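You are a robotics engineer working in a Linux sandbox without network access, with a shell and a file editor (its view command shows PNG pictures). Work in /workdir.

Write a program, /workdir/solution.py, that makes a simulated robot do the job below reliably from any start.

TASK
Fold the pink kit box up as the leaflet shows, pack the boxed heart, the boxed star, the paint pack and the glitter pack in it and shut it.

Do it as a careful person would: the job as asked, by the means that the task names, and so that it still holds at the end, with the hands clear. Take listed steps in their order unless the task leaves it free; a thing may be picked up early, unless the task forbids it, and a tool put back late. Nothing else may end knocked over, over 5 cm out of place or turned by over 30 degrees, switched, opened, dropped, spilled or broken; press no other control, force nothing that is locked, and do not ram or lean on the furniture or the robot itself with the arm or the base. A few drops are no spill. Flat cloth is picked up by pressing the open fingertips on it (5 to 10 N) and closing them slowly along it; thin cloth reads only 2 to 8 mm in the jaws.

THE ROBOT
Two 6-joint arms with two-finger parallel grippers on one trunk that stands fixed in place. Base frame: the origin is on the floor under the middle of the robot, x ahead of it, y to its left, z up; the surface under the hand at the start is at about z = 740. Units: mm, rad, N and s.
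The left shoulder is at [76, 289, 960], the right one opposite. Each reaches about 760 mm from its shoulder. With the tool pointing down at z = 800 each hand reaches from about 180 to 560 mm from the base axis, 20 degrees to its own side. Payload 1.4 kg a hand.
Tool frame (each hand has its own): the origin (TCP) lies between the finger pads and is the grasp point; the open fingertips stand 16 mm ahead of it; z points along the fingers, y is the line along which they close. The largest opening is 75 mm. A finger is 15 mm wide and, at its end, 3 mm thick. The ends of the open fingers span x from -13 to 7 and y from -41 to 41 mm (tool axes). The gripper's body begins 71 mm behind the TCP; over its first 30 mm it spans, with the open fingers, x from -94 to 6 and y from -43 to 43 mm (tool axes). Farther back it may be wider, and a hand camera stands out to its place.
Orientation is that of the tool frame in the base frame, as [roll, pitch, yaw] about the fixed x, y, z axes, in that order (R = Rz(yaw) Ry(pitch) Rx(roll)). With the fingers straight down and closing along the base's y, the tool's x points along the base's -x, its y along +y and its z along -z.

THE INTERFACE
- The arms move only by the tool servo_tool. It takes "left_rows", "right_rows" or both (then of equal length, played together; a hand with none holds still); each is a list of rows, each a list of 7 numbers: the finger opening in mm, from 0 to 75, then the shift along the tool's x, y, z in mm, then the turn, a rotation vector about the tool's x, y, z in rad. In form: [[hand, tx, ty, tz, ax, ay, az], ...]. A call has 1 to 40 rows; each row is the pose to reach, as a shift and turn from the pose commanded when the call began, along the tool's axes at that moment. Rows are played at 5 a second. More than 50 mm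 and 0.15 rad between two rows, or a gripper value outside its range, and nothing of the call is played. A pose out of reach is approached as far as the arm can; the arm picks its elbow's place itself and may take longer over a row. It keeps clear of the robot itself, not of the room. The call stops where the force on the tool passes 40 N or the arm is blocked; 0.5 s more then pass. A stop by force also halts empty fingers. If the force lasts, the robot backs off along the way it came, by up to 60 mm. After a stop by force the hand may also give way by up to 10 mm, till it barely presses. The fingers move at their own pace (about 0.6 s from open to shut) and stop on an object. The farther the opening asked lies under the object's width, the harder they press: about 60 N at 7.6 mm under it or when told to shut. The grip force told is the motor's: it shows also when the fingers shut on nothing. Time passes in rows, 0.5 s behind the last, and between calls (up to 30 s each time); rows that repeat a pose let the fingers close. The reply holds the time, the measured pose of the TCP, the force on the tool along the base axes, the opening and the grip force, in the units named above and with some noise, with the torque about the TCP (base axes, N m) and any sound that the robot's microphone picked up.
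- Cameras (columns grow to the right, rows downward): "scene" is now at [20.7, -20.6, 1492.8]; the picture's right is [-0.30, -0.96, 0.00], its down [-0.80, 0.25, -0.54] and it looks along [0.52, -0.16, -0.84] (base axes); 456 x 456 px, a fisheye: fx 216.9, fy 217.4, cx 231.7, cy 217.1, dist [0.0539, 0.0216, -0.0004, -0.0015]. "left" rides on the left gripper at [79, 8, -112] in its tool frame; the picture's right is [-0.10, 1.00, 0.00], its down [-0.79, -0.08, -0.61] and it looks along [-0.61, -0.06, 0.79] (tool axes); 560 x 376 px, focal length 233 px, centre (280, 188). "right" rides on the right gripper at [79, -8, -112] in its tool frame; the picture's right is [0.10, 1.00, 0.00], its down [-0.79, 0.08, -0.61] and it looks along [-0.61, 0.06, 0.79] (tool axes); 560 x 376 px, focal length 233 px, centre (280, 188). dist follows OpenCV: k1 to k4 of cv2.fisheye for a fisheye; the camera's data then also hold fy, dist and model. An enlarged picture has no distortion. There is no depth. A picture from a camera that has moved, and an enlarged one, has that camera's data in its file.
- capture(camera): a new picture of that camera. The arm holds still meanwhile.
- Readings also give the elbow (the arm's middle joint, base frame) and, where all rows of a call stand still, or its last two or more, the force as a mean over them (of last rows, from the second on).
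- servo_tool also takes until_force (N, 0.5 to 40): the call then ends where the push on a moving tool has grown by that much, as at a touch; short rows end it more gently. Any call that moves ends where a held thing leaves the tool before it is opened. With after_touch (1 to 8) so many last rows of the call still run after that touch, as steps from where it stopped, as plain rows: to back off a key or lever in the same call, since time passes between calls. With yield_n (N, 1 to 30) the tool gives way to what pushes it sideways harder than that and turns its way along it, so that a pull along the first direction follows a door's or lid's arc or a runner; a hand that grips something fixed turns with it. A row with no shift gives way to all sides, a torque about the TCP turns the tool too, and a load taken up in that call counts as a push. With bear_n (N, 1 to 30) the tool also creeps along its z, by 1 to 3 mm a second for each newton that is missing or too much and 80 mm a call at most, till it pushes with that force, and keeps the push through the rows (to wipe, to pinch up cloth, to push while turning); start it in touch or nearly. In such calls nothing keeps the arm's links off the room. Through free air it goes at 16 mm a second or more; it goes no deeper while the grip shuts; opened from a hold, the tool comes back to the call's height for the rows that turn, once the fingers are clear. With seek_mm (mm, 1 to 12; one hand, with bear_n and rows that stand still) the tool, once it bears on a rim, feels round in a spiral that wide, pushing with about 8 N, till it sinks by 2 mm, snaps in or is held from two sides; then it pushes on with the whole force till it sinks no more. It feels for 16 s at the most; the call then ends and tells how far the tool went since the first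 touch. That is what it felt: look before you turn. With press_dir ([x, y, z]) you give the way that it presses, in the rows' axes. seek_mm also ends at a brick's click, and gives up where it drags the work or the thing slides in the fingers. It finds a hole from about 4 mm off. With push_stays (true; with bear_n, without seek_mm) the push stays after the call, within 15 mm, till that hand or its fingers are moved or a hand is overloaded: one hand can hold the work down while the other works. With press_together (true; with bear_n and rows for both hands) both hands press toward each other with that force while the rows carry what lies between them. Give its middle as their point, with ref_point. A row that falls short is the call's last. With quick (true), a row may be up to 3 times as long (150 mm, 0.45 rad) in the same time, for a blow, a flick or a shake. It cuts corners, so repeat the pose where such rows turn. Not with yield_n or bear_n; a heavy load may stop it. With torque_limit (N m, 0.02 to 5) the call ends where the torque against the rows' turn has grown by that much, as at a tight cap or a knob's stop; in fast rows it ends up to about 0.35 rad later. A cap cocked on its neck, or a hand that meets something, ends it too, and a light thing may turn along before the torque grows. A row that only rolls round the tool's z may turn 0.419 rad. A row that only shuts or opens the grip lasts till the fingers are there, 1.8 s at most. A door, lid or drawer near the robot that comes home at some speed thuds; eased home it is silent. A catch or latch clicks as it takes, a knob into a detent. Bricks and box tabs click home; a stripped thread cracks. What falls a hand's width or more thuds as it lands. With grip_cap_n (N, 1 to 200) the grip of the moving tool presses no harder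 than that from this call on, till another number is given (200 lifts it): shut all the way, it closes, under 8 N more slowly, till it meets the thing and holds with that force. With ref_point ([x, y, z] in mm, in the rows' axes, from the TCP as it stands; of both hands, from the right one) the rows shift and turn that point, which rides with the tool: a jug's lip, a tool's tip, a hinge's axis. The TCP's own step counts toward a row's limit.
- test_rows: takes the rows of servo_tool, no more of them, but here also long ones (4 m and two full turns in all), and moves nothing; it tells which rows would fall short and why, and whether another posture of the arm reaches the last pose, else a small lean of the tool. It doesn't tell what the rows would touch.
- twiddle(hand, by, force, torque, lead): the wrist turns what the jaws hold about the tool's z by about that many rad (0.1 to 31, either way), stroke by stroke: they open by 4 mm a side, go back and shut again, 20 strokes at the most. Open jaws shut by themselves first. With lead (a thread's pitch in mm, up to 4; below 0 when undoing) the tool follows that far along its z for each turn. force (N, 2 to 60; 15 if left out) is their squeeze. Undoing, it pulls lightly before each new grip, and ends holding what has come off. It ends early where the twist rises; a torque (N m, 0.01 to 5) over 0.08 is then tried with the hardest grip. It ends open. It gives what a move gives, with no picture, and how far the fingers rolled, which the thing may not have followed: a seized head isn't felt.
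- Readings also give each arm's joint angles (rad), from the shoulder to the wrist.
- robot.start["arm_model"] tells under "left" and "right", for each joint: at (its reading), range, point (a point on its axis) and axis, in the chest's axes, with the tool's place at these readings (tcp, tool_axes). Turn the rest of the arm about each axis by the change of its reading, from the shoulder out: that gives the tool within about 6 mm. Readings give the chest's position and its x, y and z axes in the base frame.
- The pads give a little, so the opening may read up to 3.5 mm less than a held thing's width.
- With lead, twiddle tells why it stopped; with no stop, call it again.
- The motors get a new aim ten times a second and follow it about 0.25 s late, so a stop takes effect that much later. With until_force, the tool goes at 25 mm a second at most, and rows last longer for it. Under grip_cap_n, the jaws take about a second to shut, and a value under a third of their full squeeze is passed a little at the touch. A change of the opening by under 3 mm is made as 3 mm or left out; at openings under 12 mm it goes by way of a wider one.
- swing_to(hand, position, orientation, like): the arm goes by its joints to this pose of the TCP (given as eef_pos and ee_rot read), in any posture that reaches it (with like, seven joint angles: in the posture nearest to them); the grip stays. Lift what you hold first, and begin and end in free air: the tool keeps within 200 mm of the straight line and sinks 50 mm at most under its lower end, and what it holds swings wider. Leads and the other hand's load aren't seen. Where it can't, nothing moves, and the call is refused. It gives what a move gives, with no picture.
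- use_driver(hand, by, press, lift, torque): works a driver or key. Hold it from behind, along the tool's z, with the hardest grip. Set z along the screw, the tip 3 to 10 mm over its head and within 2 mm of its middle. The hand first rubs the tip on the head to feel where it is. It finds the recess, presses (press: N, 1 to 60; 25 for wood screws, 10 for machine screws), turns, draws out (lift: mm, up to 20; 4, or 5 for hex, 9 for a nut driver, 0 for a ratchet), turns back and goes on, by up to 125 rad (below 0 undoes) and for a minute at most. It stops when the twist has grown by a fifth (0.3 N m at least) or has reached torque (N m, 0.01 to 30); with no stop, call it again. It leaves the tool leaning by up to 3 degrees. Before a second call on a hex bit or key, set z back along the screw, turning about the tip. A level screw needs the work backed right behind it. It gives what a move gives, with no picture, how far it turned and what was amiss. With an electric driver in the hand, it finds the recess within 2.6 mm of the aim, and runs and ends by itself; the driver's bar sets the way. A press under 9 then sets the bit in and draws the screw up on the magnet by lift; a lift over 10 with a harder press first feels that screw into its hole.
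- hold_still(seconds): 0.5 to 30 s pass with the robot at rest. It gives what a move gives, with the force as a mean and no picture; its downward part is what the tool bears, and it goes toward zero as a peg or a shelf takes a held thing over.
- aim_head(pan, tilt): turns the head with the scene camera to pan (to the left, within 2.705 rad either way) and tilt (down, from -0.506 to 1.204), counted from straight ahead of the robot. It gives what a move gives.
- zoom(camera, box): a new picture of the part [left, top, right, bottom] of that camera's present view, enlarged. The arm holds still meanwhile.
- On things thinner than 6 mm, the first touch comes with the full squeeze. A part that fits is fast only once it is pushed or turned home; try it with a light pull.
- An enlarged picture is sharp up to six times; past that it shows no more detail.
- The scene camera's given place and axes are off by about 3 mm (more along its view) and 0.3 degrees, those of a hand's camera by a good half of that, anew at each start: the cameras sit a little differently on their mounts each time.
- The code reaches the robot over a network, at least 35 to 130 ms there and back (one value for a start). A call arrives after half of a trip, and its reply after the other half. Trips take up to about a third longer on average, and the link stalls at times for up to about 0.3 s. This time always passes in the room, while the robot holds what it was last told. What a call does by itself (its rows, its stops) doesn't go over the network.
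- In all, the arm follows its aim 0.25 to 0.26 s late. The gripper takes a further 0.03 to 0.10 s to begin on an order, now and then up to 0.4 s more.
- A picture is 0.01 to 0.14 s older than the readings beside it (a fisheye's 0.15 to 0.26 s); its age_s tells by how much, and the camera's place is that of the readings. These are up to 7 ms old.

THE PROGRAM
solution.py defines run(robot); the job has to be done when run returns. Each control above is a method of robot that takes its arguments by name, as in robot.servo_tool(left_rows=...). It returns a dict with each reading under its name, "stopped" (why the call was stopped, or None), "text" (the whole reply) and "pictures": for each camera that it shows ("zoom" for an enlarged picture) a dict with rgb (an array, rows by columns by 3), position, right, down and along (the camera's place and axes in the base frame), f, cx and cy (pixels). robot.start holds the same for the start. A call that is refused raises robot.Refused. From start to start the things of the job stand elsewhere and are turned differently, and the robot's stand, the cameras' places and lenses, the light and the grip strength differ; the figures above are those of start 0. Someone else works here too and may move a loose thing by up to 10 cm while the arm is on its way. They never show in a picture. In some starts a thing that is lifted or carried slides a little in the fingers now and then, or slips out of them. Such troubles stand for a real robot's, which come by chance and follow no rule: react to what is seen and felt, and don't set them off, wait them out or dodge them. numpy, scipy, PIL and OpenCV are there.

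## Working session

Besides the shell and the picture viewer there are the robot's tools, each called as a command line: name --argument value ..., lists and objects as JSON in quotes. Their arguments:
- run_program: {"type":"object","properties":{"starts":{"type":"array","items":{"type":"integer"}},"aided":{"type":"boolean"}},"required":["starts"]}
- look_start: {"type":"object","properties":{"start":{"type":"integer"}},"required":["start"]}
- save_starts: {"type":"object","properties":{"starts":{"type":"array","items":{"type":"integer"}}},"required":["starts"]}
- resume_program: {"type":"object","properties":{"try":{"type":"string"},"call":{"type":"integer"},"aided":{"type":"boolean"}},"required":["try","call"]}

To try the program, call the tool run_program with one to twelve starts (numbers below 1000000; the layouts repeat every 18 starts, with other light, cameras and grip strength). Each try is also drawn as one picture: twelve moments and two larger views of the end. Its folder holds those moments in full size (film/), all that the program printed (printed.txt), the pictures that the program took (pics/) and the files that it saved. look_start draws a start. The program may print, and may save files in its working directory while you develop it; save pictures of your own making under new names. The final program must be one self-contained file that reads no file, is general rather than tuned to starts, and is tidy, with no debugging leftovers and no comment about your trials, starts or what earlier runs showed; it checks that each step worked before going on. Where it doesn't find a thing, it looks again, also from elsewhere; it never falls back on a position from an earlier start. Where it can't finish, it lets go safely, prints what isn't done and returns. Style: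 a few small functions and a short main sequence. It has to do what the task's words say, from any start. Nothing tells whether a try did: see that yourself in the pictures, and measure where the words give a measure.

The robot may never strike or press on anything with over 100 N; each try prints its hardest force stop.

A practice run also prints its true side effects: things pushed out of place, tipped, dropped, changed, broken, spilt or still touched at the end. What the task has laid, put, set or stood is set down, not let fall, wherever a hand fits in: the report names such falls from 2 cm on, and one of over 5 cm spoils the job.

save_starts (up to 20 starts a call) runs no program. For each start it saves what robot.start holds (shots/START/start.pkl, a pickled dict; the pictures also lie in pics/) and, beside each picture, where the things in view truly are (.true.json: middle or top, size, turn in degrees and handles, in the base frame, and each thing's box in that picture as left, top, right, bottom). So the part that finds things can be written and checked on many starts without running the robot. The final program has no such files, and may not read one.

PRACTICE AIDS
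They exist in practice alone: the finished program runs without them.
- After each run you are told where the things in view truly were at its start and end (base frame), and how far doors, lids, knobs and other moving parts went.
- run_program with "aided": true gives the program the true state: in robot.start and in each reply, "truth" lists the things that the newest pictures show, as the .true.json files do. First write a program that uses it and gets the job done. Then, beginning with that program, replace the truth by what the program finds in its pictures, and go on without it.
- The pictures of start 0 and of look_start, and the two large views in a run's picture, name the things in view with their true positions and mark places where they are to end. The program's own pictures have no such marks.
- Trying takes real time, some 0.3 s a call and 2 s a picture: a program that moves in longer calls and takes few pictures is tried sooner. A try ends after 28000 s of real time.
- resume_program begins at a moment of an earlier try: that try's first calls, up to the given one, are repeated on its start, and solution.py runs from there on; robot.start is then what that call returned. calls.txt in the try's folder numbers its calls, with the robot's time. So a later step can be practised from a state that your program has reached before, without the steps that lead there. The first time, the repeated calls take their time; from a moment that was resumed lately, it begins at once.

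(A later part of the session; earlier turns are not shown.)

View /workdir/v/packed.png

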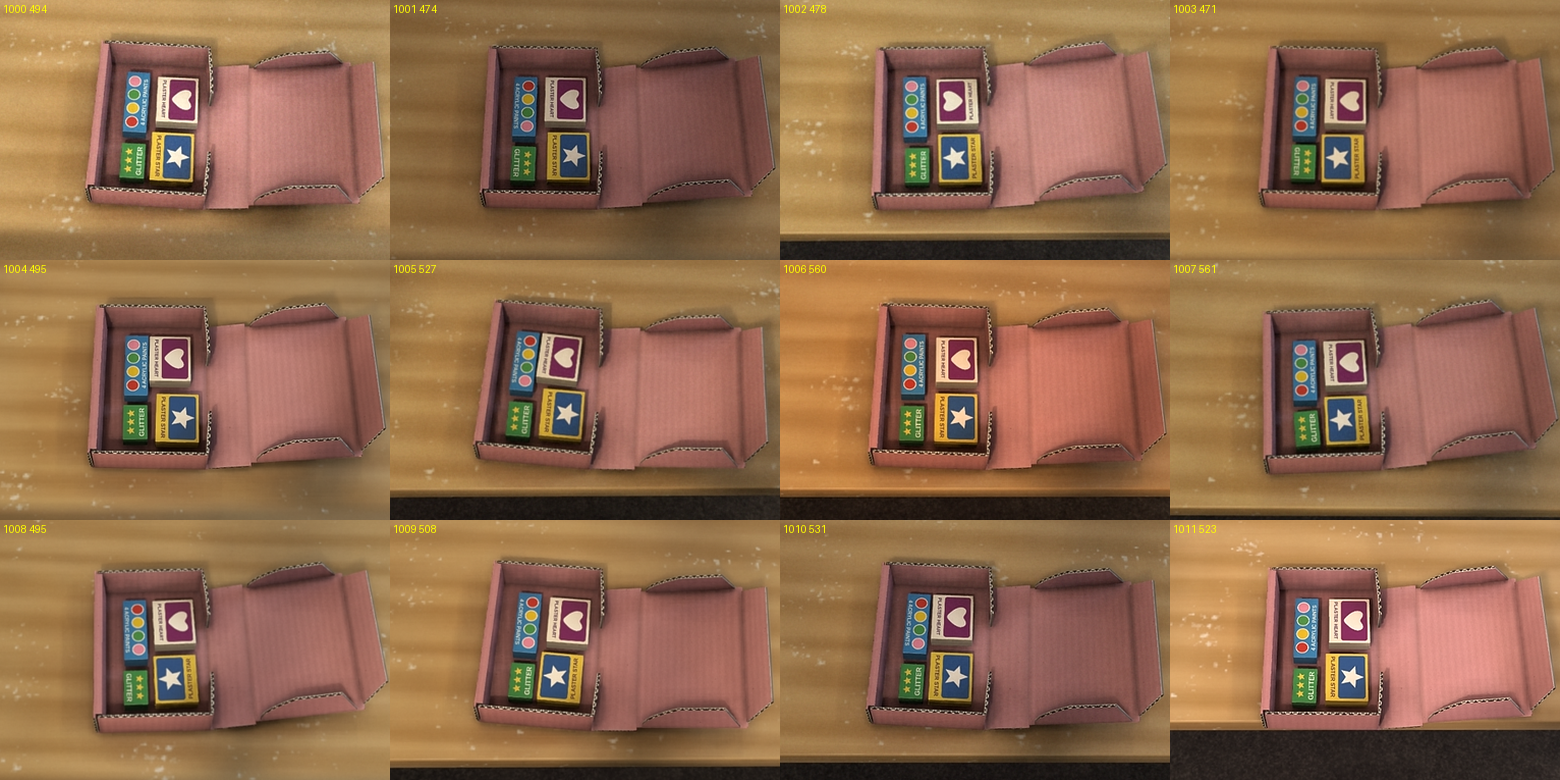

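View /workdir/v/end.png

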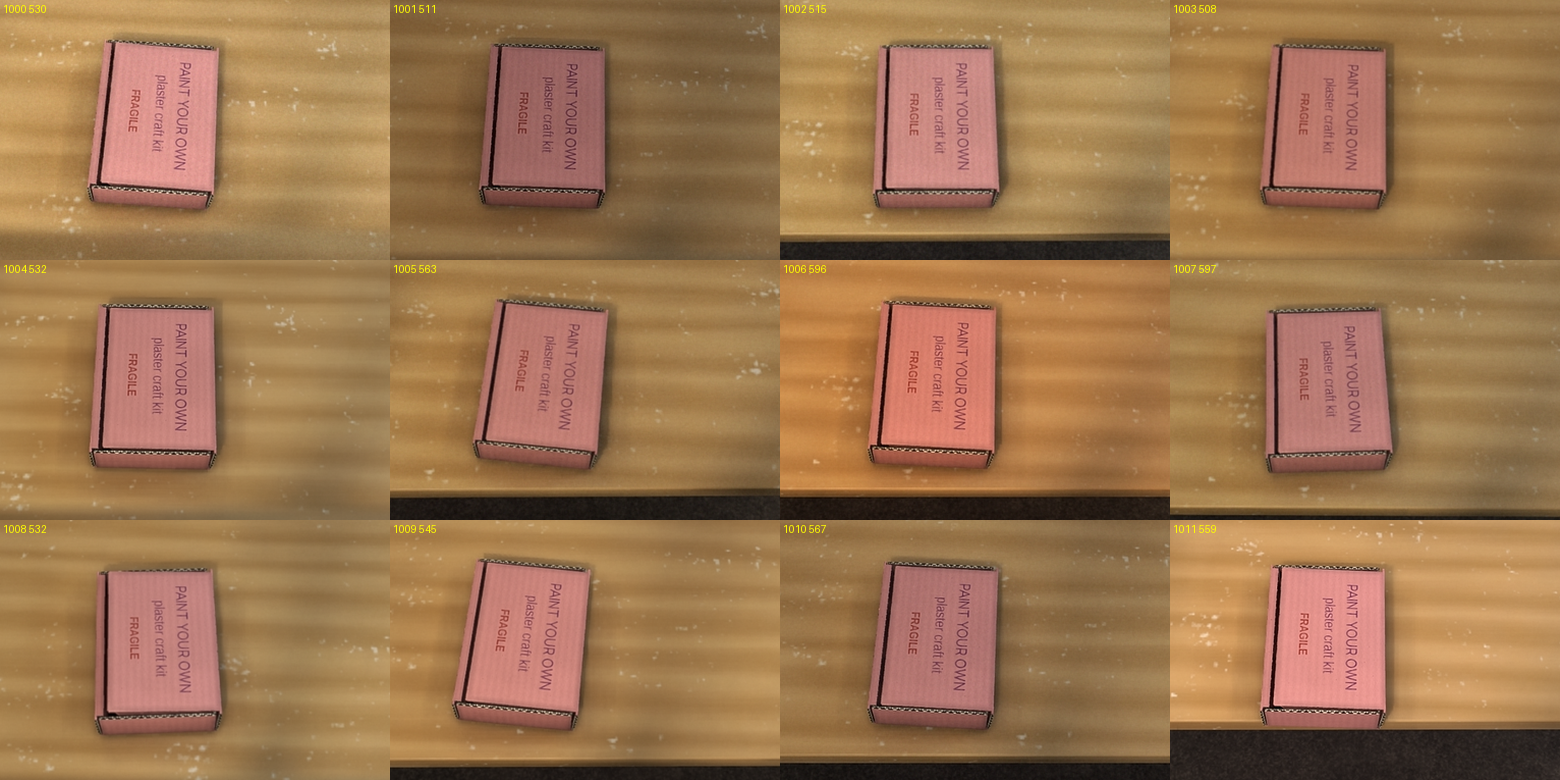

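```bash
cd /workdir && for s in 1001 1009 1011; do echo == $s; cat runs/058_start$s/printed.txt; python3 - <<EOF
import re
L=[l.split() for l in open('runs/058_start$s/calls.txt') if re.match(r'\d',l)]
out=''
for l in L:
    k={'servo_tool':'s','zoom':'Z','capture':'C','hold_still':'h','swing_to':'w','aim_head':'a'}[l[3]]
    out+=(f' [{l[0]}@{l[1]}]' if k=='C' else '')+k
print(out)
EOF
done; ls runs/058_start1001/pics | grep -v json | grep -v zoom | tr '\n' ' '
```

```text
== 1001
Trouble while packing the boxed star: the item is not in the fingers.
The box is folded, packed and shut.
swwa [5@5.2]CZZs [9@13.1]Cs [11@15.6]Cs [13@19.1]Cs [15@21.9]Cs [17@24.7]Cs [19@28.2]Cs [21@31.7]CsZs [25@38.8]Cs [27@41.3]Cs [29@44.7]Cs [31@47.6]Cs [33@50.2]Cs [35@53.7]Cs [37@56.9]CsZZZZZZZZs [48@72.0]CssssssssssZZZZZsssssssssssZsssssssZsssshsssZsssssssssssZsssssssswwZsssssssZsssshsssZsssssZssssssshsssZssssssshsssZssssssshsssZssssssshsssZsssssZsssssZsssssssssshsssssssZsssshssZsssssssssZsssssssZssssshsssZsssssssssZsssssssZsssssssZssssshsssZsssssssssZsssssssZsssssZZZZs [318@969.4]CssssssssssssssZZZZs [338@1001.1]CssssssssssssssZZZZs [358@1037.7]CssssssssssssssZZZZs [378@1072.6]CsssssssZZZZs [391@1096.5]CssssssssssZZZs [406@1121.3]CssssssssssssssZssssssssssssssssssssssssssssshssssZ
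== 1009
Trouble while moving the boxed heart aside: the item is not in the fingers.
The box is folded, packed and shut.
swwa [5@4.7]CZZs [9@11.3]Cs [11@13.6]Cs [13@17.0]Cs [15@19.6]Cs [17@22.2]Cs [19@25.6]Cs [21@28.9]CsZs [25@35.5]Cs [27@37.8]Cs [29@41.1]Cs [31@43.9]Cs [33@46.5]Cs [35@50.0]Cs [37@53.2]CsZZZZs [44@62.5]CssssssssssZZZZZs [61@87.8]CssssssssssZZZZZs [78@114.5]CsssssssZZZs [90@139.9]CssssssssssZZZZZs [107@169.7]CssssssssssZZZsssssssZsssssssssssZsssssssZsssssssZsssshsssZsssssssssssZsssssssswwZsssssssZsssshsssZsssssZssssssshsssZssssssshsssZssssssshsssZssssssshsssZsssssZsssssssssshsssssssZsssshssZsssssssssZsssssssZssssshsssZsssssssssZsssssssZssssshsssZsssssssssZsssssssZsssssZZZZs [377@1044.1]CssssssssssssssZZZZs [397@1075.4]CssssssssssssssZZZZs [417@1108.5]CssssssssssssssZZZZs [437@1144.6]CssssssssssssssZssssssssssssssssssssssssssssshssssZ
== 1011
Trouble while packing the boxed heart: the item is not in the fingers.
The box is folded, packed and shut.
swwa [5@5.5]CZZs [9@11.6]Cs [11@14.0]Cs [13@17.3]Cs [15@19.9]Cs [17@22.5]Cs [19@25.9]Cs [21@29.0]CsZs [25@35.5]Cs [27@38.0]Cs [29@41.4]Cs [31@44.3]Cs [33@46.8]Cs [35@50.2]Cs [37@53.5]CsZZZZs [44@63.3]CssssssssssZZZZZs [61@88.5]CssssssssssZZZZZs [78@114.7]CssssssssssZZZZZsssssssZsssssssssZsssssssZsssssssZsssssssZsssshsssZsssssssssssZsssssssZsssshsssZsssssZssssssshsssZssssssshsssZssssssshsssZssssssshsssZsssssZZsssssZsssssssssssssshsssssssZsssshssZsssssssssZsssssssZssssshsssZsssssssssZsssssssssssZsssssssZsssssssZssssshsssZsssssssssssZsssssssZsssssZZZZs [378@1054.5]CssssssssssssssZZZZs [398@1086.4]CssssssssssssssZZZZs [418@1121.4]CsssssssZZZs [430@1145.8]CssssssssssssssZZZZs [450@1177.9]CssssssssssssssZssssssssssssssssssssssssssssshssssZ
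000_left.png 000_right.png 000_scene.png 006_scene.png 011_left.png 013_left.png 016_left.png 018_left.png 021_left.png 023_left.png 026_left.png 031_right.png 033_right.png 036_right.png 038_right.png 041_right.png 043_right.png 046_right.png 059_left.png 368_right.png 389_right.png 410_left.png 430_left.png 444_left.png 459_left.png 
```

run_program --starts '[1012,1013,1014,1015,1016,1017,1018,1019,1020,1021,1022,1023]'

```text
start 1012: the program ran to its end; ended at 1181 s after 479 calls; force stops 1, the hardest at 40 N; side effects: none; picture: runs/059_start1012/film.png
truly, at the start (base frame, mm): pink kit box middle [358.0, -7.0, 741.0], turned -111.0 degrees; boxed heart middle [407.0, 271.0, 748.0], turned 132.0 degrees; pink kit box inside top [359.0, -7.0, 743.0], turned -111.0 degrees; boxed star middle [493.0, 189.0, 748.0], turned 17.0 degrees; paint pack middle [323.0, -271.0, 748.0], turned -113.0 degrees; glitter pack middle [476.0, -257.0, 748.0], turned 99.0 degrees; pink kit box left front ear middle [316.0, 126.0, 741.0], turned to -0.0 degrees (shut 90.0, open 0.0); pink kit box left side middle [397.0, 95.0, 741.0], turned to 0.0 degrees (shut 90.0, open 0.0); pink kit box front wall middle [279.0, 24.0, 741.0], turned to -0.0 degrees (shut 90.0, open 0.0); pink kit box wall top middle [255.0, 33.0, 741.0], turned to -0.0 degrees (shut 90.0, open 0.0); pink kit box inner wall middle [231.0, 42.0, 741.0], turned to -0.0 degrees (shut 90.0, open 0.0); pink kit box right side middle [318.0, -108.0, 741.0], turned to 0.0 degrees (shut 90.0, open 0.0); pink kit box right back ear middle [396.0, -139.0, 741.0], turned to 0.0 degrees (shut 90.0, open 0.0); pink kit box right front ear middle [237.0, -77.0, 741.0], turned to -0.0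 degrees (shut 90.0, open 0.0); pink kit box left back ear middle [475.0, 64.0, 741.0], turned to 0.0 degrees (shut 90.0, open 0.0); pink kit box back wall middle [436.0, -37.0, 741.0], turned to -0.0 degrees (shut 90.0, open 0.0)
truly, at the end (base frame, mm): pink kit box middle [380.0, -10.0, 741.0], turned 178.0 degrees; pink kit box inside top [380.0, -12.0, 743.0], turned 178.0 degrees; boxed star middle [347.0, -35.0, 751.0], turned 178.0 degrees; pink kit box back wall middle [378.0, -73.0, 764.0], turned to 87.2 degrees (shut 90.0, open 0.0); pink kit box wall top middle [383.0, 48.0, 787.0], turned to 89.4 degrees (shut 90.0, open 0.0); pink kit box front wall middle [383.0, 52.0, 764.0], turned to 89.3 degrees (shut 90.0, open 0.0); pink kit box inner wall middle [383.0, 45.0, 764.0], turned to 89.7 degrees (shut 90.0, open 0.0); pink kit box lid flap middle [382.0, 40.0, 769.0], turned to 86.9 degrees (shut 90.0, open 0.0); end wall middle [288.0, -680.0, 762.0], turned -87.0 degrees; pink kit box lid middle [380.0, -17.0, 787.0], turned to 92.5 degrees (shut 90.0, open 0.0); pink kit box right lid wing middle [300.0, -11.0, 770.0], turned to 96.8 degrees (shut 90.0, open 0.0); end wall middle [358.0, -680.0, 762.0], turned -93.0 degrees; pink kit box right side middle [294.0, -7.0, 764.0], turned to 89.7 degrees (shut 90.0, open 0.0); long wall middle [438.0, -665.0, 762.0], turned -92.0 degrees; pink kit box left lid wing middle [461.0, -18.0, 770.0], turned to 94.9 degrees (shut 90.0, open 0.0); pink kit box left side middle [467.0, -13.0, 764.0], turned to 89.2 degrees (shut 90.0, open 0.0)
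truly, parts that move: pink kit box left front ear turns from 90 (shut) to 0 (open) degrees: -0 at the start, -1.6 to 144 on the way, 89.6 at the end; pink kit box left side turns from 90 (shut) to 0 (open) degrees: 0 at the start, 0 to 135.1 on the way, 89.2 at the end; pink kit box front wall turns from 90 (shut) to 0 (open) degrees: -0 at the start, -0.6 to 91.2 on the way, 89.3 at the end; pink kit box wall top turns from 90 (shut) to 0 (open) degrees: -0 at the start, -0.3 to 97.7 on the way, 89.4 at the end; pink kit box inner wall turns from 90 (shut) to 0 (open) degrees: -0 at the start, -0 to 108.9 on the way, 89.7 at the end; pink kit box right side turns from 90 (shut) to 0 (open) degrees: 0 at the start, 0 to 132.6 on the way, 89.7 at the end; pink kit box right back ear turns from 90 (shut) to 0 (open) degrees: 0 at the start, 0 to 143.8 on the way, 89.4 at the end; pink kit box right front ear turns from 90 (shut) to 0 (open) degrees: -0 at the start, -0.2 to 144.3 on the way, 89.6 at the end
The box is folded, packed and shut.

start 1013: the program ran to its end; ended at 1223 s after 478 calls; force stops 2, the hardest at 43 N; side effects: none; picture: runs/059_start1013/film.png
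truly, at the start (base frame, mm): pink kit box middle [397.0, 1.0, 741.0], turned -113.0 degrees; boxed heart middle [320.0, 213.0, 748.0], turned -135.0 degrees; pink kit box inside top [398.0, 1.0, 743.0], turned -113.0 degrees; boxed star middle [518.0, 233.0, 748.0], turned 160.0 degrees; paint pack middle [404.0, -342.0, 748.0], turned -115.0 degrees; glitter pack middle [447.0, -269.0, 748.0], turned -167.0 degrees; pink kit box inner wall middle [272.0, 55.0, 741.0], turned to 0.0 degrees (shut 90.0, open 0.0); pink kit box wall top middle [295.0, 45.0, 741.0], turned to -0.0 degrees (shut 90.0, open 0.0); pink kit box front wall middle [319.0, 35.0, 741.0], turned to -0.0 degrees (shut 90.0, open 0.0); pink kit box left front ear middle [360.0, 136.0, 741.0], turned to -0.0 degrees (shut 90.0, open 0.0); pink kit box right side middle [353.0, -99.0, 741.0], turned to 0.0 degrees (shut 90.0, open 0.0); pink kit box right front ear middle [274.0, -64.0, 741.0], turned to -0.0 degrees (shut 90.0, open 0.0); pink kit box right back ear middle [430.0, -132.0, 741.0], turned to 0.0 degrees (shut 90.0, open 0.0); pink kit box left side middle [440.0, 101.0, 741.0], turned to 0.0 degrees (shut 90.0, open 0.0); pink kit box right lid wing middle [509.0, -155.0, 741.0], turned to 0.0 degrees (shut 90.0, open 0.0); pink kit box back wall middle [474.0, -32.0, 741.0], turned to -0.0 degrees (shut 90.0, open 0.0)
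truly, at the end (base frame, mm): pink kit box middle [364.0, -6.0, 741.0], turned 177.0 degrees; pink kit box inside top [363.0, -8.0, 743.0], turned 177.0 degrees; boxed star middle [327.0, -29.0, 751.0], turned -3.0 degrees; pink kit box back wall middle [360.0, -69.0, 764.0], turned to 87.1 degrees (shut 90.0, open 0.0); pink kit box wall top middle [367.0, 52.0, 787.0], turned to 88.9 degrees (shut 90.0, open 0.0); pink kit box front wall middle [367.0, 55.0, 764.0], turned to 89.3 degrees (shut 90.0, open 0.0); pink kit box inner wall middle [367.0, 48.0, 764.0], turned to 90.2 degrees (shut 90.0, open 0.0); pink kit box lid flap middle [367.0, 44.0, 769.0], turned to 87.1 degrees (shut 90.0, open 0.0); pink kit box lid middle [363.0, -13.0, 787.0], turned to 92.3 degrees (shut 90.0, open 0.0); end wall middle [288.0, -680.0, 762.0], turned -87.0 degrees; pink kit box right lid wing middle [282.0, -6.0, 771.0], turned to 92.9 degrees (shut 90.0, open 0.0); end wall middle [358.0, -680.0, 762.0], turned -93.0 degrees; pink kit box right side middle [277.0, -1.0, 764.0], turned to 89.6 degrees (shut 90.0, open 0.0); long wall middle [438.0, -665.0, 762.0], turned -92.0 degrees; pink kit box left lid wing middle [443.0, -15.0, 771.0], turned to 98.6 degrees (shut 90.0, open 0.0); pink kit box left side middle [450.0, -11.0, 764.0], turned to 89.1 degrees (shut 90.0, open 0.0)
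truly, parts that move: pink kit box inner wall turns from 90 (shut) to 0 (open) degrees: 0 at the start, -0.1 to 107.6 on the way, 90.2 at the end; pink kit box wall top turns from 90 (shut) to 0 (open) degrees: -0 at the start, -0.3 to 92.3 on the way, 88.9 at the end; pink kit box front wall turns from 90 (shut) to 0 (open) degrees: -0 at the start, -2.7 to 90.6 on the way, 89.3 at the end; pink kit box left front ear turns from 90 (shut) to 0 (open) degrees: -0 at the start, -11.3 to 144.2 on the way, 89.6 at the end; pink kit box right side turns from 90 (shut) to 0 (open) degrees: 0 at the start, 0 to 138.5 on the way, 89.6 at the end; pink kit box right front ear turns from 90 (shut) to 0 (open) degrees: -0 at the start, -8.5 to 143.8 on the way, 89.6 at the end; pink kit box right back ear turns from 90 (shut) to 0 (open) degrees: 0 at the start, -8.4 to 144.3 on the way, 89.3 at the end; pink kit box left side turns from 90 (shut) to 0 (open) degrees: 0 at the start, 0 to 139.8 on the way, 89.1 at the end
Trouble while folding the side: a move was stopped: stopped in row 1 (right hand): the force on the tool passed its limit at 43 N (the readings are from after the stop); the commanded pose is now the measured one.
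Trouble while folding the front ear: a move was stopped: stopped in row 9 (right hand): the force on the tool passed its limit at 40 N (the readings are from after the stop); the commanded pose is now the measured one.
The box is folded, packed and shut.

start 1014: the program ran to its end; ended at 1363 s after 524 calls; force stops 0; side effects: none; picture: runs/059_start1014/film.png
truly, at the start (base frame, mm): pink kit box middle [460.0, -73.0, 741.0], turned -88.0 degrees; boxed heart middle [310.0, 177.0, 748.0], turned -89.0 degrees; pink kit box inside top [461.0, -73.0, 743.0], turned -88.0 degrees; boxed star middle [546.0, 181.0, 748.0], turned -75.0 degrees; paint pack middle [542.0, -310.0, 748.0], turned 114.0 degrees; glitter pack middle [516.0, -237.0, 748.0], turned 14.0 degrees; end wall middle [338.0, -680.0, 762.0], turned -87.0 degrees; pink kit box left front ear middle [370.0, 34.0, 741.0], turned to -0.0 degrees (shut 90.0, open 0.0); end wall middle [408.0, -680.0, 762.0], turned -93.0 degrees; pink kit box left side middle [457.0, 37.0, 741.0], turned to 0.0 degrees (shut 90.0, open 0.0); long wall middle [488.0, -665.0, 762.0], turned -92.0 degrees; pink kit box inner wall middle [324.0, -76.0, 741.0], turned to 0.0 degrees (shut 90.0, open 0.0); pink kit box wall top middle [350.0, -76.0, 741.0], turned to -0.0 degrees (shut 90.0, open 0.0); pink kit box front wall middle [375.0, -75.0, 741.0], turned to -0.0 degrees (shut 90.0, open 0.0); pink kit box left back ear middle [540.0, 39.0, 741.0], turned to 0.0 degrees (shut 90.0, open 0.0); long wall middle [558.0, -665.0, 762.0], turned -88.0 degrees
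truly, at the end (base frame, mm): pink kit box middle [387.0, -2.0, 741.0], turned 178.0 degrees; boxed star middle [352.0, -24.0, 751.0], turned 179.0 degrees; pink kit box wall top middle [390.0, 57.0, 787.0], turned to 89.0 degrees (shut 90.0, open 0.0); pink kit box back wall middle [385.0, -65.0, 764.0], turned to 87.0 degrees (shut 90.0, open 0.0); pink kit box front wall middle [390.0, 60.0, 764.0], turned to 89.3 degrees (shut 90.0, open 0.0); pink kit box lid flap middle [389.0, 48.0, 772.0], turned to 88.2 degrees (shut 90.0, open 0.0); pink kit box inner wall middle [389.0, 53.0, 764.0], turned to 90.1 degrees (shut 90.0, open 0.0); end wall middle [338.0, -680.0, 762.0], turned -87.0 degrees; pink kit box lid middle [387.0, -9.0, 788.0], turned to 91.0 degrees (shut 90.0, open 0.0); pink kit box right lid wing middle [308.0, -3.0, 772.0], turned to 97.9 degrees (shut 90.0, open 0.0); pink kit box right side middle [301.0, 1.0, 764.0], turned to 89.4 degrees (shut 90.0, open 0.0); end wall middle [408.0, -680.0, 762.0], turned -93.0 degrees; long wall middle [488.0, -665.0, 762.0], turned -92.0 degrees; pink kit box left lid wing middle [468.0, -9.0, 772.0], turned to 94.4 degrees (shut 90.0, open 0.0)
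truly, parts that move: pink kit box left front ear turns from 90 (shut) to 0 (open) degrees: -0 at the start, -0.1 to 144.1 on the way, 89.6 at the end; pink kit box left side turns from 90 (shut) to 0 (open) degrees: 0 at the start, 0 to 132.4 on the way, 89.1 at the end; pink kit box inner wall turns from 90 (shut) to 0 (open) degrees: 0 at the start, 0 to 108 on the way, 90.1 at the end; pink kit box wall top turns from 90 (shut) to 0 (open) degrees: -0 at the start, -0.3 to 97.2 on the way, 89 at the end; pink kit box front wall turns from 90 (shut) to 0 (open) degrees: -0 at the start, -1.8 to 98.3 on the way, 89.3 at the end; pink kit box left back ear turns from 90 (shut) to 0 (open) degrees: 0 at the start, 0 to 144.5 on the way, 89.3 at the end; pink kit box right front ear turns from 90 (shut) to 0 (open) degrees: -0 at the start, -0.1 to 144.5 on the way, 89.6 at the end; pink kit box right side turns from 90 (shut) to 0 (open) degrees: 0 at the start, 0 to 128.3 on the way, 89.4 at the end
Trouble while locking the front wall: the ears are in the inner wall's way.
The box is folded, packed and shut.

start 1015: the program ran to its end; ended at 1202 s after 488 calls; force stops 0; side effects: none; picture: runs/059_start1015/film.png
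truly, at the start (base frame, mm): pink kit box middle [349.0, 5.0, 741.0], turned -72.0 degrees; boxed heart middle [342.0, 224.0, 748.0], turned 146.0 degrees; pink kit box inside top [351.0, 5.0, 743.0], turned -72.0 degrees; boxed star middle [548.0, 237.0, 748.0], turned -160.0 degrees; paint pack middle [495.0, -176.0, 748.0], turned -37.0 degrees; glitter pack middle [409.0, -179.0, 748.0], turned -180.0 degrees; end wall middle [358.0, -630.0, 762.0], turned -93.0 degrees; end wall middle [288.0, -630.0, 762.0], turned -87.0 degrees; long wall middle [438.0, -615.0, 762.0], turned -92.0 degrees; long wall middle [508.0, -615.0, 762.0], turned -88.0 degrees; clamp strap middle [293.0, -852.0, 745.0], turned 80.0 degrees; pink kit box right front ear middle [299.0, -125.0, 741.0], turned to -0.0 degrees (shut 90.0, open 0.0); pink kit box left back ear middle [396.0, 134.0, 741.0], turned to 0.0 degrees (shut 90.0, open 0.0)
truly, at the end (base frame, mm): pink kit box middle [371.0, -11.0, 741.0], turned 178.0 degrees; boxed star middle [334.0, -37.0, 751.0], turned -2.0 degrees; end wall middle [288.0, -630.0, 762.0], turned -87.0 degrees; end wall middle [358.0, -630.0, 762.0], turned -93.0 degrees; pink kit box back wall middle [368.0, -73.0, 764.0], turned to 87.1 degrees (shut 90.0, open 0.0); pink kit box wall top middle [373.0, 48.0, 787.0], turned to 89.1 degrees (shut 90.0, open 0.0); long wall middle [438.0, -615.0, 762.0], turned -92.0 degrees; pink kit box front wall middle [374.0, 51.0, 764.0], turned to 89.3 degrees (shut 90.0, open 0.0); pink kit box inner wall middle [373.0, 44.0, 764.0], turned to 90.0 degrees (shut 90.0, open 0.0); pink kit box lid flap middle [373.0, 40.0, 769.0], turned to 87.1 degrees (shut 90.0, open 0.0); pink kit box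 lid middle [371.0, -18.0, 787.0], turned to 92.4 degrees (shut 90.0, open 0.0); pink kit box right lid wing middle [291.0, -12.0, 771.0], turned to 96.8 degrees (shut 90.0, open 0.0); long wall middle [508.0, -615.0, 762.0], turned -88.0 degrees; pink kit box right side middle [284.0, -7.0, 764.0], turned to 89.5 degrees (shut 90.0, open 0.0); pink kit box left lid wing middle [452.0, -19.0, 770.0], turned to 92.7 degrees (shut 90.0, open 0.0); pink kit box left side middle [458.0, -14.0, 764.0], turned to 89.1 degrees (shut 90.0, open 0.0)
truly, parts that move: pink kit box right front ear turns from 90 (shut) to 0 (open) degrees: -0 at the start, -4.7 to 144.3 on the way, 89.6 at the end; pink kit box left back ear turns from 90 (shut) to 0 (open) degrees: 0 at the start, -10.2 to 144.4 on the way, 89.3 at the end; pink kit box left side turns from 90 (shut) to 0 (open) degrees: 0 at the start, 0 to 139.4 on the way, 89.1 at the end; pink kit box right side turns from 90 (shut) to 0 (open) degrees: 0 at the start, 0 to 136.7 on the way, 89.5 at the end; pink kit box left front ear turns from 90 (shut) to 0 (open) degrees: -0 at the start, -10.3 to 144.3 on the way, 89.6 at the end; pink kit box left lid wing turns from 90 (shut) to 0 (open) degrees: 0 at the start, 0 to 156.4 on the way, 92.7 at the end; pink kit box inner wall turns from 90 (shut) to 0 (open) degrees: -0 at the start, -0 to 108.2 on the way, 90 at the end; pink kit box back wall turns from 90 (shut) to 0 (open) degrees: -0 at the start, -1.8 to 90.6 on the way, 87.1 at the end
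The box is folded, packed and shut.

start 1016: the program ran to its end; ended at 1177 s after 490 calls; force stops 2, the hardest at 40 N; side effects: none; picture: runs/059_start1016/film.png
truly, at the start (base frame, mm): pink kit box middle [373.0, 9.0, 741.0], turned -87.0 degrees; boxed heart middle [361.0, 209.0, 748.0], turned 75.0 degrees; pink kit box inside top [375.0, 9.0, 743.0], turned -87.0 degrees; boxed star middle [572.0, 210.0, 748.0], turned -112.0 degrees; paint pack middle [297.0, -260.0, 748.0], turned 64.0 degrees; glitter pack middle [399.0, -236.0, 748.0], turned -81.0 degrees; pink kit box right side middle [379.0, -100.0, 741.0], turned to 0.0 degrees (shut 90.0, open 0.0); pink kit box right front ear middle [292.0, -105.0, 741.0], turned to -0.0 degrees (shut 90.0, open 0.0); pink kit box right back ear middle [463.0, -96.0, 741.0], turned to 0.0 degrees (shut 90.0, open 0.0); pink kit box right lid wing middle [544.0, -81.0, 741.0], turned to 0.0 degrees (shut 90.0, open 0.0); pink kit box front wall middle [289.0, 4.0, 741.0], turned to -0.0 degrees (shut 90.0, open 0.0); pink kit box back wall middle [458.0, 13.0, 741.0], turned to -0.0 degrees (shut 90.0, open 0.0); pink kit box wall top middle [263.0, 3.0, 741.0], turned to -0.0 degrees (shut 90.0, open 0.0); pink kit box inner wall middle [238.0, 2.0, 741.0], turned to 0.0 degrees (shut 90.0, open 0.0); pink kit box lid middle [537.0, 17.0, 741.0], turned to -0.0 degrees (shut 90.0, open 0.0); pink kit box left side middle [368.0, 118.0, 741.0], turned to 0.0 degrees (shut 90.0, open 0.0)
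truly, at the end (base frame, mm): pink kit box middle [362.0, 4.0, 741.0], turned 177.0 degrees; boxed star middle [325.0, -17.0, 751.0], turned -3.0 degrees; pink kit box wall top middle [365.0, 62.0, 787.0], turned to 89.3 degrees (shut 90.0, open 0.0); pink kit box back wall middle [359.0, -59.0, 764.0], turned to 87.0 degrees (shut 90.0, open 0.0); pink kit box front wall middle [366.0, 65.0, 764.0], turned to 89.3 degrees (shut 90.0, open 0.0); pink kit box lid flap middle [365.0, 54.0, 772.0], turned to 88.0 degrees (shut 90.0, open 0.0); pink kit box inner wall middle [365.0, 58.0, 764.0], turned to 89.8 degrees (shut 90.0, open 0.0); pink kit box lid middle [362.0, -4.0, 788.0], turned to 91.2 degrees (shut 90.0, open 0.0); end wall middle [288.0, -680.0, 762.0], turned -87.0 degrees; pink kit box right lid wing middle [282.0, 4.0, 772.0], turned to 96.6 degrees (shut 90.0, open 0.0); end wall middle [358.0, -680.0, 762.0], turned -93.0 degrees; pink kit box right side middle [276.0, 8.0, 764.0], turned to 89.9 degrees (shut 90.0, open 0.0); long wall middle [438.0, -665.0, 762.0], turned -92.0 degrees; pink kit box left lid wing middle [443.0, -5.0, 772.0], turned to 94.8 degrees (shut 90.0, open 0.0); pink kit box left side middle [449.0, -1.0, 764.0], turned to 89.1 degrees (shut 90.0, open 0.0)
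truly, parts that move: pink kit box right side turns from 90 (shut) to 0 (open) degrees: 0 at the start, 0 to 136.2 on the way, 89.9 at the end; pink kit box right front ear turns from 90 (shut) to 0 (open) degrees: -0 at the start, -3.6 to 144.3 on the way, 89.6 at the end; pink kit box right back ear turns from 90 (shut) to 0 (open) degrees: 0 at the start, -3.6 to 144.8 on the way, 89.4 at the end; pink kit box right lid wing turns from 90 (shut) to 0 (open) degrees: 0 at the start, 0 to 162.1 on the way, 96.6 at the end; pink kit box front wall turns from 90 (shut) to 0 (open) degrees: -0 at the start, -1.9 to 90.9 on the way, 89.3 at the end; pink kit box back wall turns from 90 (shut) to 0 (open) degrees: -0 at the start, -2.2 to 90.6 on the way, 87 at the end; pink kit box wall top turns from 90 (shut) to 0 (open) degrees: -0 at the start, -0.1 to 97.2 on the way, 89.3 at the end; pink kit box inner wall turns from 90 (shut) to 0 (open) degrees: 0 at the start, 0 to 108.8 on the way, 89.8 at the end
Trouble while folding the side: a move was stopped: stopped in row 24 (right hand): the force on the tool passed its limit at 40 N (the readings are from after the stop); the commanded pose is now the measured one.
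Trouble while folding the side: a move was stopped: stopped in row 24 (left hand): the force on the tool passed its limit at 40 N (the readings are from after the stop); the commanded pose is now the measured one.
The box is folded, packed and shut.

start 1017: the program ran to its end; ended at 1200 s after 467 calls; force stops 1, the hardest at 40 N; side effects: none; picture: runs/059_start1017/film.png
truly, at the start (base frame, mm): pink kit box middle [346.0, -91.0, 741.0], turned -84.0 degrees; boxed heart middle [474.0, 109.0, 748.0], turned -154.0 degrees; pink kit box inside top [348.0, -91.0, 743.0], turned -84.0 degrees; boxed star middle [569.0, 127.0, 748.0], turned -19.0 degrees; paint pack middle [273.0, -337.0, 748.0], turned -90.0 degrees; glitter pack middle [379.0, -300.0, 748.0], turned 113.0 degrees; pink kit box right side middle [357.0, -200.0, 741.0], turned to 0.0 degrees (shut 90.0, open 0.0); pink kit box right front ear middle [270.0, -208.0, 741.0], turned to -0.0 degrees (shut 90.0, open 0.0); pink kit box right back ear middle [440.0, -192.0, 741.0], turned to 0.0 degrees (shut 90.0, open 0.0); pink kit box front wall middle [262.0, -100.0, 741.0], turned to -0.0 degrees (shut 90.0, open 0.0); pink kit box wall top middle [236.0, -102.0, 741.0], turned to -0.0 degrees (shut 90.0, open 0.0); pink kit box inner wall middle [211.0, -105.0, 741.0], turned to -0.0 degrees (shut 90.0, open 0.0); pink kit box back wall middle [430.0, -83.0, 741.0], turned to -0.0 degrees (shut 90.0, open 0.0); pink kit box right lid wing middle [521.0, -173.0, 741.0], turned to 0.0 degrees (shut 90.0, open 0.0); pink kit box lid middle [509.0, -75.0, 741.0], turned to -0.0 degrees (shut 90.0, open 0.0); pink kit box left side middle [335.0, 17.0, 741.0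], turned to 0.0 degrees (shut 90.0, open 0.0)
truly, at the end (base frame, mm): pink kit box middle [377.0, -3.0, 741.0], turned 179.0 degrees; boxed star middle [340.0, -24.0, 751.0], turned 179.0 degrees; pink kit box wall top middle [378.0, 56.0, 787.0], turned to 87.3 degrees (shut 90.0, open 0.0); pink kit box back wall middle [375.0, -66.0, 764.0], turned to 87.1 degrees (shut 90.0, open 0.0); pink kit box front wall middle [378.0, 59.0, 764.0], turned to 89.3 degrees (shut 90.0, open 0.0); pink kit box inner wall middle [378.0, 52.0, 765.0], turned to 91.8 degrees (shut 90.0, open 0.0); pink kit box lid flap middle [378.0, 47.0, 770.0], turned to 87.4 degrees (shut 90.0, open 0.0); pink kit box lid middle [377.0, -10.0, 787.0], turned to 91.9 degrees (shut 90.0, open 0.0); pink kit box right lid wing middle [296.0, -5.0, 771.0], turned to 94.9 degrees (shut 90.0, open 0.0); pink kit box right side middle [290.0, -1.0, 764.0], turned to 89.7 degrees (shut 90.0, open 0.0); end wall middle [288.0, -730.0, 762.0], turned -87.0 degrees; pink kit box left lid wing middle [457.0, -9.0, 771.0], turned to 95.8 degrees (shut 90.0, open 0.0)
truly, parts that move: pink kit box right side turns from 90 (shut) to 0 (open) degrees: 0 at the start, 0 to 138.9 on the way, 89.7 at the end; pink kit box right front ear turns from 90 (shut) to 0 (open) degrees: -0 at the start, -9.3 to 144.5 on the way, 89.6 at the end; pink kit box right back ear turns from 90 (shut) to 0 (open) degrees: 0 at the start, -9.3 to 144.3 on the way, 89.4 at the end; pink kit box front wall turns from 90 (shut) to 0 (open) degrees: -0 at the start, -0.8 to 90.8 on the way, 89.3 at the end; pink kit box wall top turns from 90 (shut) to 0 (open) degrees: -0 at the start, -0.3 to 90.7 on the way, 87.3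 at the end; pink kit box inner wall turns from 90 (shut) to 0 (open) degrees: -0 at the start, -0 to 108.7 on the way, 91.8 at the end; pink kit box back wall turns from 90 (shut) to 0 (open) degrees: -0 at the start, -4.9 to 90.6 on the way, 87.1 at the end; pink kit box right lid wing turns from 90 (shut) to 0 (open) degrees: 0 at the start, 0 to 159.9 on the way, 94.9 at the end
The box is folded, packed and shut.

start 1018: the program ran to its end; ended at 1196 s after 481 calls; force stops 0; side effects: none; picture: runs/059_start1018/film.png
truly, at the start (base frame, mm): pink kit box middle [293.0, 33.0, 741.0], turned -98.0 degrees; boxed heart middle [428.0, 360.0, 748.0], turned -68.0 degrees; pink kit box inside top [295.0, 32.0, 743.0], turned -98.0 degrees; boxed star middle [472.0, 228.0, 748.0], turned 19.0 degrees; paint pack middle [313.0, -188.0, 748.0], turned 40.0 degrees; glitter pack middle [545.0, -152.0, 748.0], turned 94.0 degrees; pink kit box right back ear middle [362.0, -86.0, 741.0], turned to 0.0 degrees (shut 90.0, open 0.0); pink kit box right side middle [279.0, -76.0, 741.0], turned to 0.0 degrees (shut 90.0, open 0.0); pink kit box left back ear middle [390.0, 130.0, 741.0], turned to 0.0 degrees (shut 90.0, open 0.0); pink kit box left side middle [308.0, 141.0, 741.0], turned to 0.0 degrees (shut 90.0, open 0.0); pink kit box right lid wing middle [445.0, -87.0, 741.0], turned to 0.0 degrees (shut 90.0, open 0.0); pink kit box right front ear middle [193.0, -64.0, 741.0], turned to -0.0 degrees (shut 90.0, open 0.0); pink kit box back wall middle [377.0, 22.0, 741.0], turned to -0.0 degrees (shut 90.0, open 0.0); pink kit box left lid wing middle [471.0, 109.0, 741.0], turned to 0.0 degrees (shut 90.0, open 0.0);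 pink kit box left front ear middle [222.0, 152.0, 741.0], turned to -0.0 degrees (shut 90.0, open 0.0); pink kit box lid middle [455.0, 11.0, 741.0], turned to -0.0 degrees (shut 90.0, open 0.0)
truly, at the end (base frame, mm): pink kit box middle [365.0, 14.0, 741.0], turned 179.0 degrees; boxed star middle [329.0, -11.0, 751.0], turned 179.0 degrees; pink kit box wall top middle [366.0, 72.0, 787.0], turned to 89.7 degrees (shut 90.0, open 0.0); pink kit box front wall middle [366.0, 76.0, 764.0], turned to 89.3 degrees (shut 90.0, open 0.0); end wall middle [308.0, -630.0, 762.0], turned -93.0 degrees; end wall middle [238.0, -630.0, 762.0], turned -87.0 degrees; long wall middle [388.0, -615.0, 762.0], turned -92.0 degrees; pink kit box lid flap middle [366.0, 64.0, 771.0], turned to 87.7 degrees (shut 90.0, open 0.0); pink kit box inner wall middle [366.0, 69.0, 764.0], turned to 89.4 degrees (shut 90.0, open 0.0); pink kit box back wall middle [364.0, -49.0, 764.0], turned to 87.1 degrees (shut 90.0, open 0.0); long wall middle [458.0, -615.0, 762.0], turned -88.0 degrees; pink kit box right lid wing middle [284.0, 11.0, 771.0], turned to 96.1 degrees (shut 90.0, open 0.0); pink kit box right side middle [278.0, 16.0, 764.0], turned to 89.4 degrees (shut 90.0, open 0.0); pink kit box lid middle [365.0, 7.0, 788.0], turned to 91.6 degrees (shut 90.0, open 0.0); pink kit box left lid wing middle [445.0, 8.0, 771.0], turned to 95.3 degrees (shut 90.0, open 0.0); pink kit box left side middle [452.0, 12.0, 764.0], turned to 89.1 degrees (shut 90.0, open 0.0)
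truly, parts that move: pink kit box right back ear turns from 90 (shut) to 0 (open) degrees: 0 at the start, -0.1 to 144.2 on the way, 89.3 at the end; pink kit box right side turns from 90 (shut) to 0 (open) degrees: 0 at the start, 0 to 133 on the way, 89.4 at the end; pink kit box left back ear turns from 90 (shut) to 0 (open) degrees: 0 at the start, -5.6 to 144.4 on the way, 89.3 at the end; pink kit box left side turns from 90 (shut) to 0 (open) degrees: 0 at the start, 0 to 137.1 on the way, 89.1 at the end; pink kit box right lid wing turns from 90 (shut) to 0 (open) degrees: 0 at the start, 0 to 162.9 on the way, 96.1 at the end; pink kit box right front ear turns from 90 (shut) to 0 (open) degrees: -0 at the start, -0.3 to 144.4 on the way, 89.6 at the end; pink kit box back wall turns from 90 (shut) to 0 (open) degrees: -0 at the start, -2.5 to 90.6 on the way, 87.1 at the end; pink kit box left lid wing turns from 90 (shut) to 0 (open) degrees: 0 at the start, 0 to 161.5 on the way, 95.3 at the end
Trouble while moving the paint pack aside: the item is not in the fingers.
The box is folded, packed and shut.

start 1019: the program ran to its end; ended at 1131 s after 446 calls; force stops 0; side effects: none; picture: runs/059_start1019/film.png
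truly, at the start (base frame, mm): pink kit box middle [408.0, -2.0, 741.0], turned -127.0 degrees; boxed heart middle [246.0, 257.0, 748.0], turned -73.0 degrees; pink kit box inside top [409.0, -3.0, 743.0], turned -127.0 degrees; boxed star middle [471.0, 282.0, 748.0], turned 9.0 degrees; paint pack middle [491.0, -351.0, 748.0], turned -104.0 degrees; glitter pack middle [348.0, -369.0, 748.0], turned 136.0 degrees; pink kit box right back ear middle [409.0, -139.0, 741.0], turned to 0.0 degrees (shut 90.0, open 0.0); pink kit box right lid wing middle [481.0, -180.0, 741.0], turned to 0.0 degrees (shut 90.0, open 0.0); pink kit box right side middle [342.0, -89.0, 741.0], turned to 0.0 degrees (shut 90.0, open 0.0); pink kit box back wall middle [475.0, -52.0, 741.0], turned to -0.0 degrees (shut 90.0, open 0.0); pink kit box lid middle [538.0, -100.0, 741.0], turned to -0.0 degrees (shut 90.0, open 0.0); pink kit box right front ear middle [273.0, -36.0, 741.0], turned to -0.0 degrees (shut 90.0, open 0.0); pink kit box lid flap middle [598.0, -145.0, 741.0], turned to 0.0 degrees (shut 90.0, open 0.0); pink kit box front wall middle [341.0, 49.0, 741.0], turned to -0.0 degrees (shut 90.0, open 0.0); pink kit box wall top middle [320.0, 65.0, 741.0], turned to -0.0 degrees (shut 90.0, open 0.0); pink kit box left lid wing middle [600.0, -23.0, 741.0], turned to 0.0 degrees (shut 90.0, open 0.0)
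truly, at the end (base frame, mm): pink kit box middle [310.0, 348.0, 741.0], turned -180.0 degrees; pink kit box inside top [310.0, 347.0, 743.0], turned -180.0 degrees; boxed star middle [279.0, 317.0, 751.0], turned 174.0 degrees; glitter pack middle [266.0, 358.0, 751.0], turned 170.0 degrees; pink kit box lid flap middle [310.0, 312.0, 885.0], turned to 70.6 degrees (shut 90.0, open 0.0); pink kit box lid middle [311.0, 277.0, 831.0], turned to 56.1 degrees (shut 90.0, open 0.0); pink kit box right lid wing middle [229.0, 293.0, 828.0], turned to 91.7 degrees (shut 90.0, open 0.0); pink kit box left lid wing middle [391.0, 293.0, 828.0], turned to 95.5 degrees (shut 90.0, open 0.0); pink kit box wall top middle [310.0, 407.0, 787.0], turned to 88.5 degrees (shut 90.0, open 0.0); pink kit box inner wall middle [310.0, 403.0, 765.0], turned to 90.6 degrees (shut 90.0, open 0.0); pink kit box right side middle [224.0, 348.0, 764.0], turned to 89.9 degrees (shut 90.0, open 0.0); pink kit box front wall middle [310.0, 410.0, 764.0], turned to 89.3 degrees (shut 90.0, open 0.0); pink kit box right back ear middle [249.0, 289.0, 764.0], turned to 86.9 degrees (shut 90.0, open 0.0); pink kit box back wall middle [311.0, 273.0, 759.0], turned to 51.9 degrees (shut 90.0, open 0.0); pink kit box left side middle [397.0, 349.0, 764.0], turned to 89.2 degrees (shut 90.0, open 0.0); end wall middle [288.0, -680.0, 762.0], turned -87.0 degrees
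truly, parts that move: pink kit box right back ear turns from 90 (shut) to 0 (open) degrees: 0 at the start, -9.9 to 144.8 on the way, 86.9 at the end; pink kit box right lid wing turns from 90 (shut) to 0 (open) degrees: 0 at the start, 0 to 157 on the way, 91.7 at the end; pink kit box right side turns from 90 (shut) to 0 (open) degrees: 0 at the start, 0 to 139.2 on the way, 89.9 at the end; pink kit box back wall turns from 90 (shut) to 0 (open) degrees: -0 at the start, -2.7 to 90.6 on the way, 51.9 at the end; pink kit box lid turns from 90 (shut) to 0 (open) degrees: -0 at the start, -0.2 to 93.3 on the way, 56.1 at the end; pink kit box right front ear turns from 90 (shut) to 0 (open) degrees: -0 at the start, -9.9 to 144.4 on the way, 89.6 at the end; pink kit box lid flap turns from 90 (shut) to 0 (open) degrees: 0 at the start, 0 to 129.8 on the way, 70.6 at the end; pink kit box front wall turns from 90 (shut) to 0 (open) degrees: -0 at the start, -1.6 to 90.7 on the way, 89.3 at the end
Trouble while shutting the box: the lid has sprung open again.
Not done: shutting the box.

start 1020: the program ran to its end; ended at 1230 s after 470 calls; force stops 0; side effects: none; picture: runs/059_start1020/film.png
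truly, at the start (base frame, mm): pink kit box middle [466.0, 39.0, 741.0], turned -89.0 degrees; boxed heart middle [454.0, 389.0, 748.0], turned 141.0 degrees; pink kit box inside top [468.0, 39.0, 743.0], turned -89.0 degrees; boxed star middle [502.0, 263.0, 748.0], turned 70.0 degrees; paint pack middle [328.0, -167.0, 748.0], turned -64.0 degrees; glitter pack middle [511.0, -140.0, 748.0], turned -8.0 degrees; pink kit box left front ear middle [378.0, 147.0, 741.0], turned to -0.0 degrees (shut 90.0, open 0.0); pink kit box inner wall middle [331.0, 37.0, 741.0], turned to 0.0 degrees (shut 90.0, open 0.0); pink kit box right front ear middle [381.0, -71.0, 741.0], turned to -0.0 degrees (shut 90.0, open 0.0); pink kit box left side middle [465.0, 148.0, 741.0], turned to 0.0 degrees (shut 90.0, open 0.0); pink kit box wall top middle [356.0, 37.0, 741.0], turned to -0.0 degrees (shut 90.0, open 0.0); pink kit box front wall middle [382.0, 38.0, 741.0], turned to -0.0 degrees (shut 90.0, open 0.0); pink kit box left back ear middle [548.0, 149.0, 741.0], turned to 0.0 degrees (shut 90.0, open 0.0); pink kit box right side middle [468.0, -70.0, 741.0], turned to 0.0 degrees (shut 90.0, open 0.0); pink kit box back wall middle [551.0, 40.0, 741.0], turned to -0.0 degrees (shut 90.0, open 0.0); pink kit box left lid wing middle [631.0, 139.0, 741.0], turned to 0.0 degrees (shut 90.0, open 0.0)
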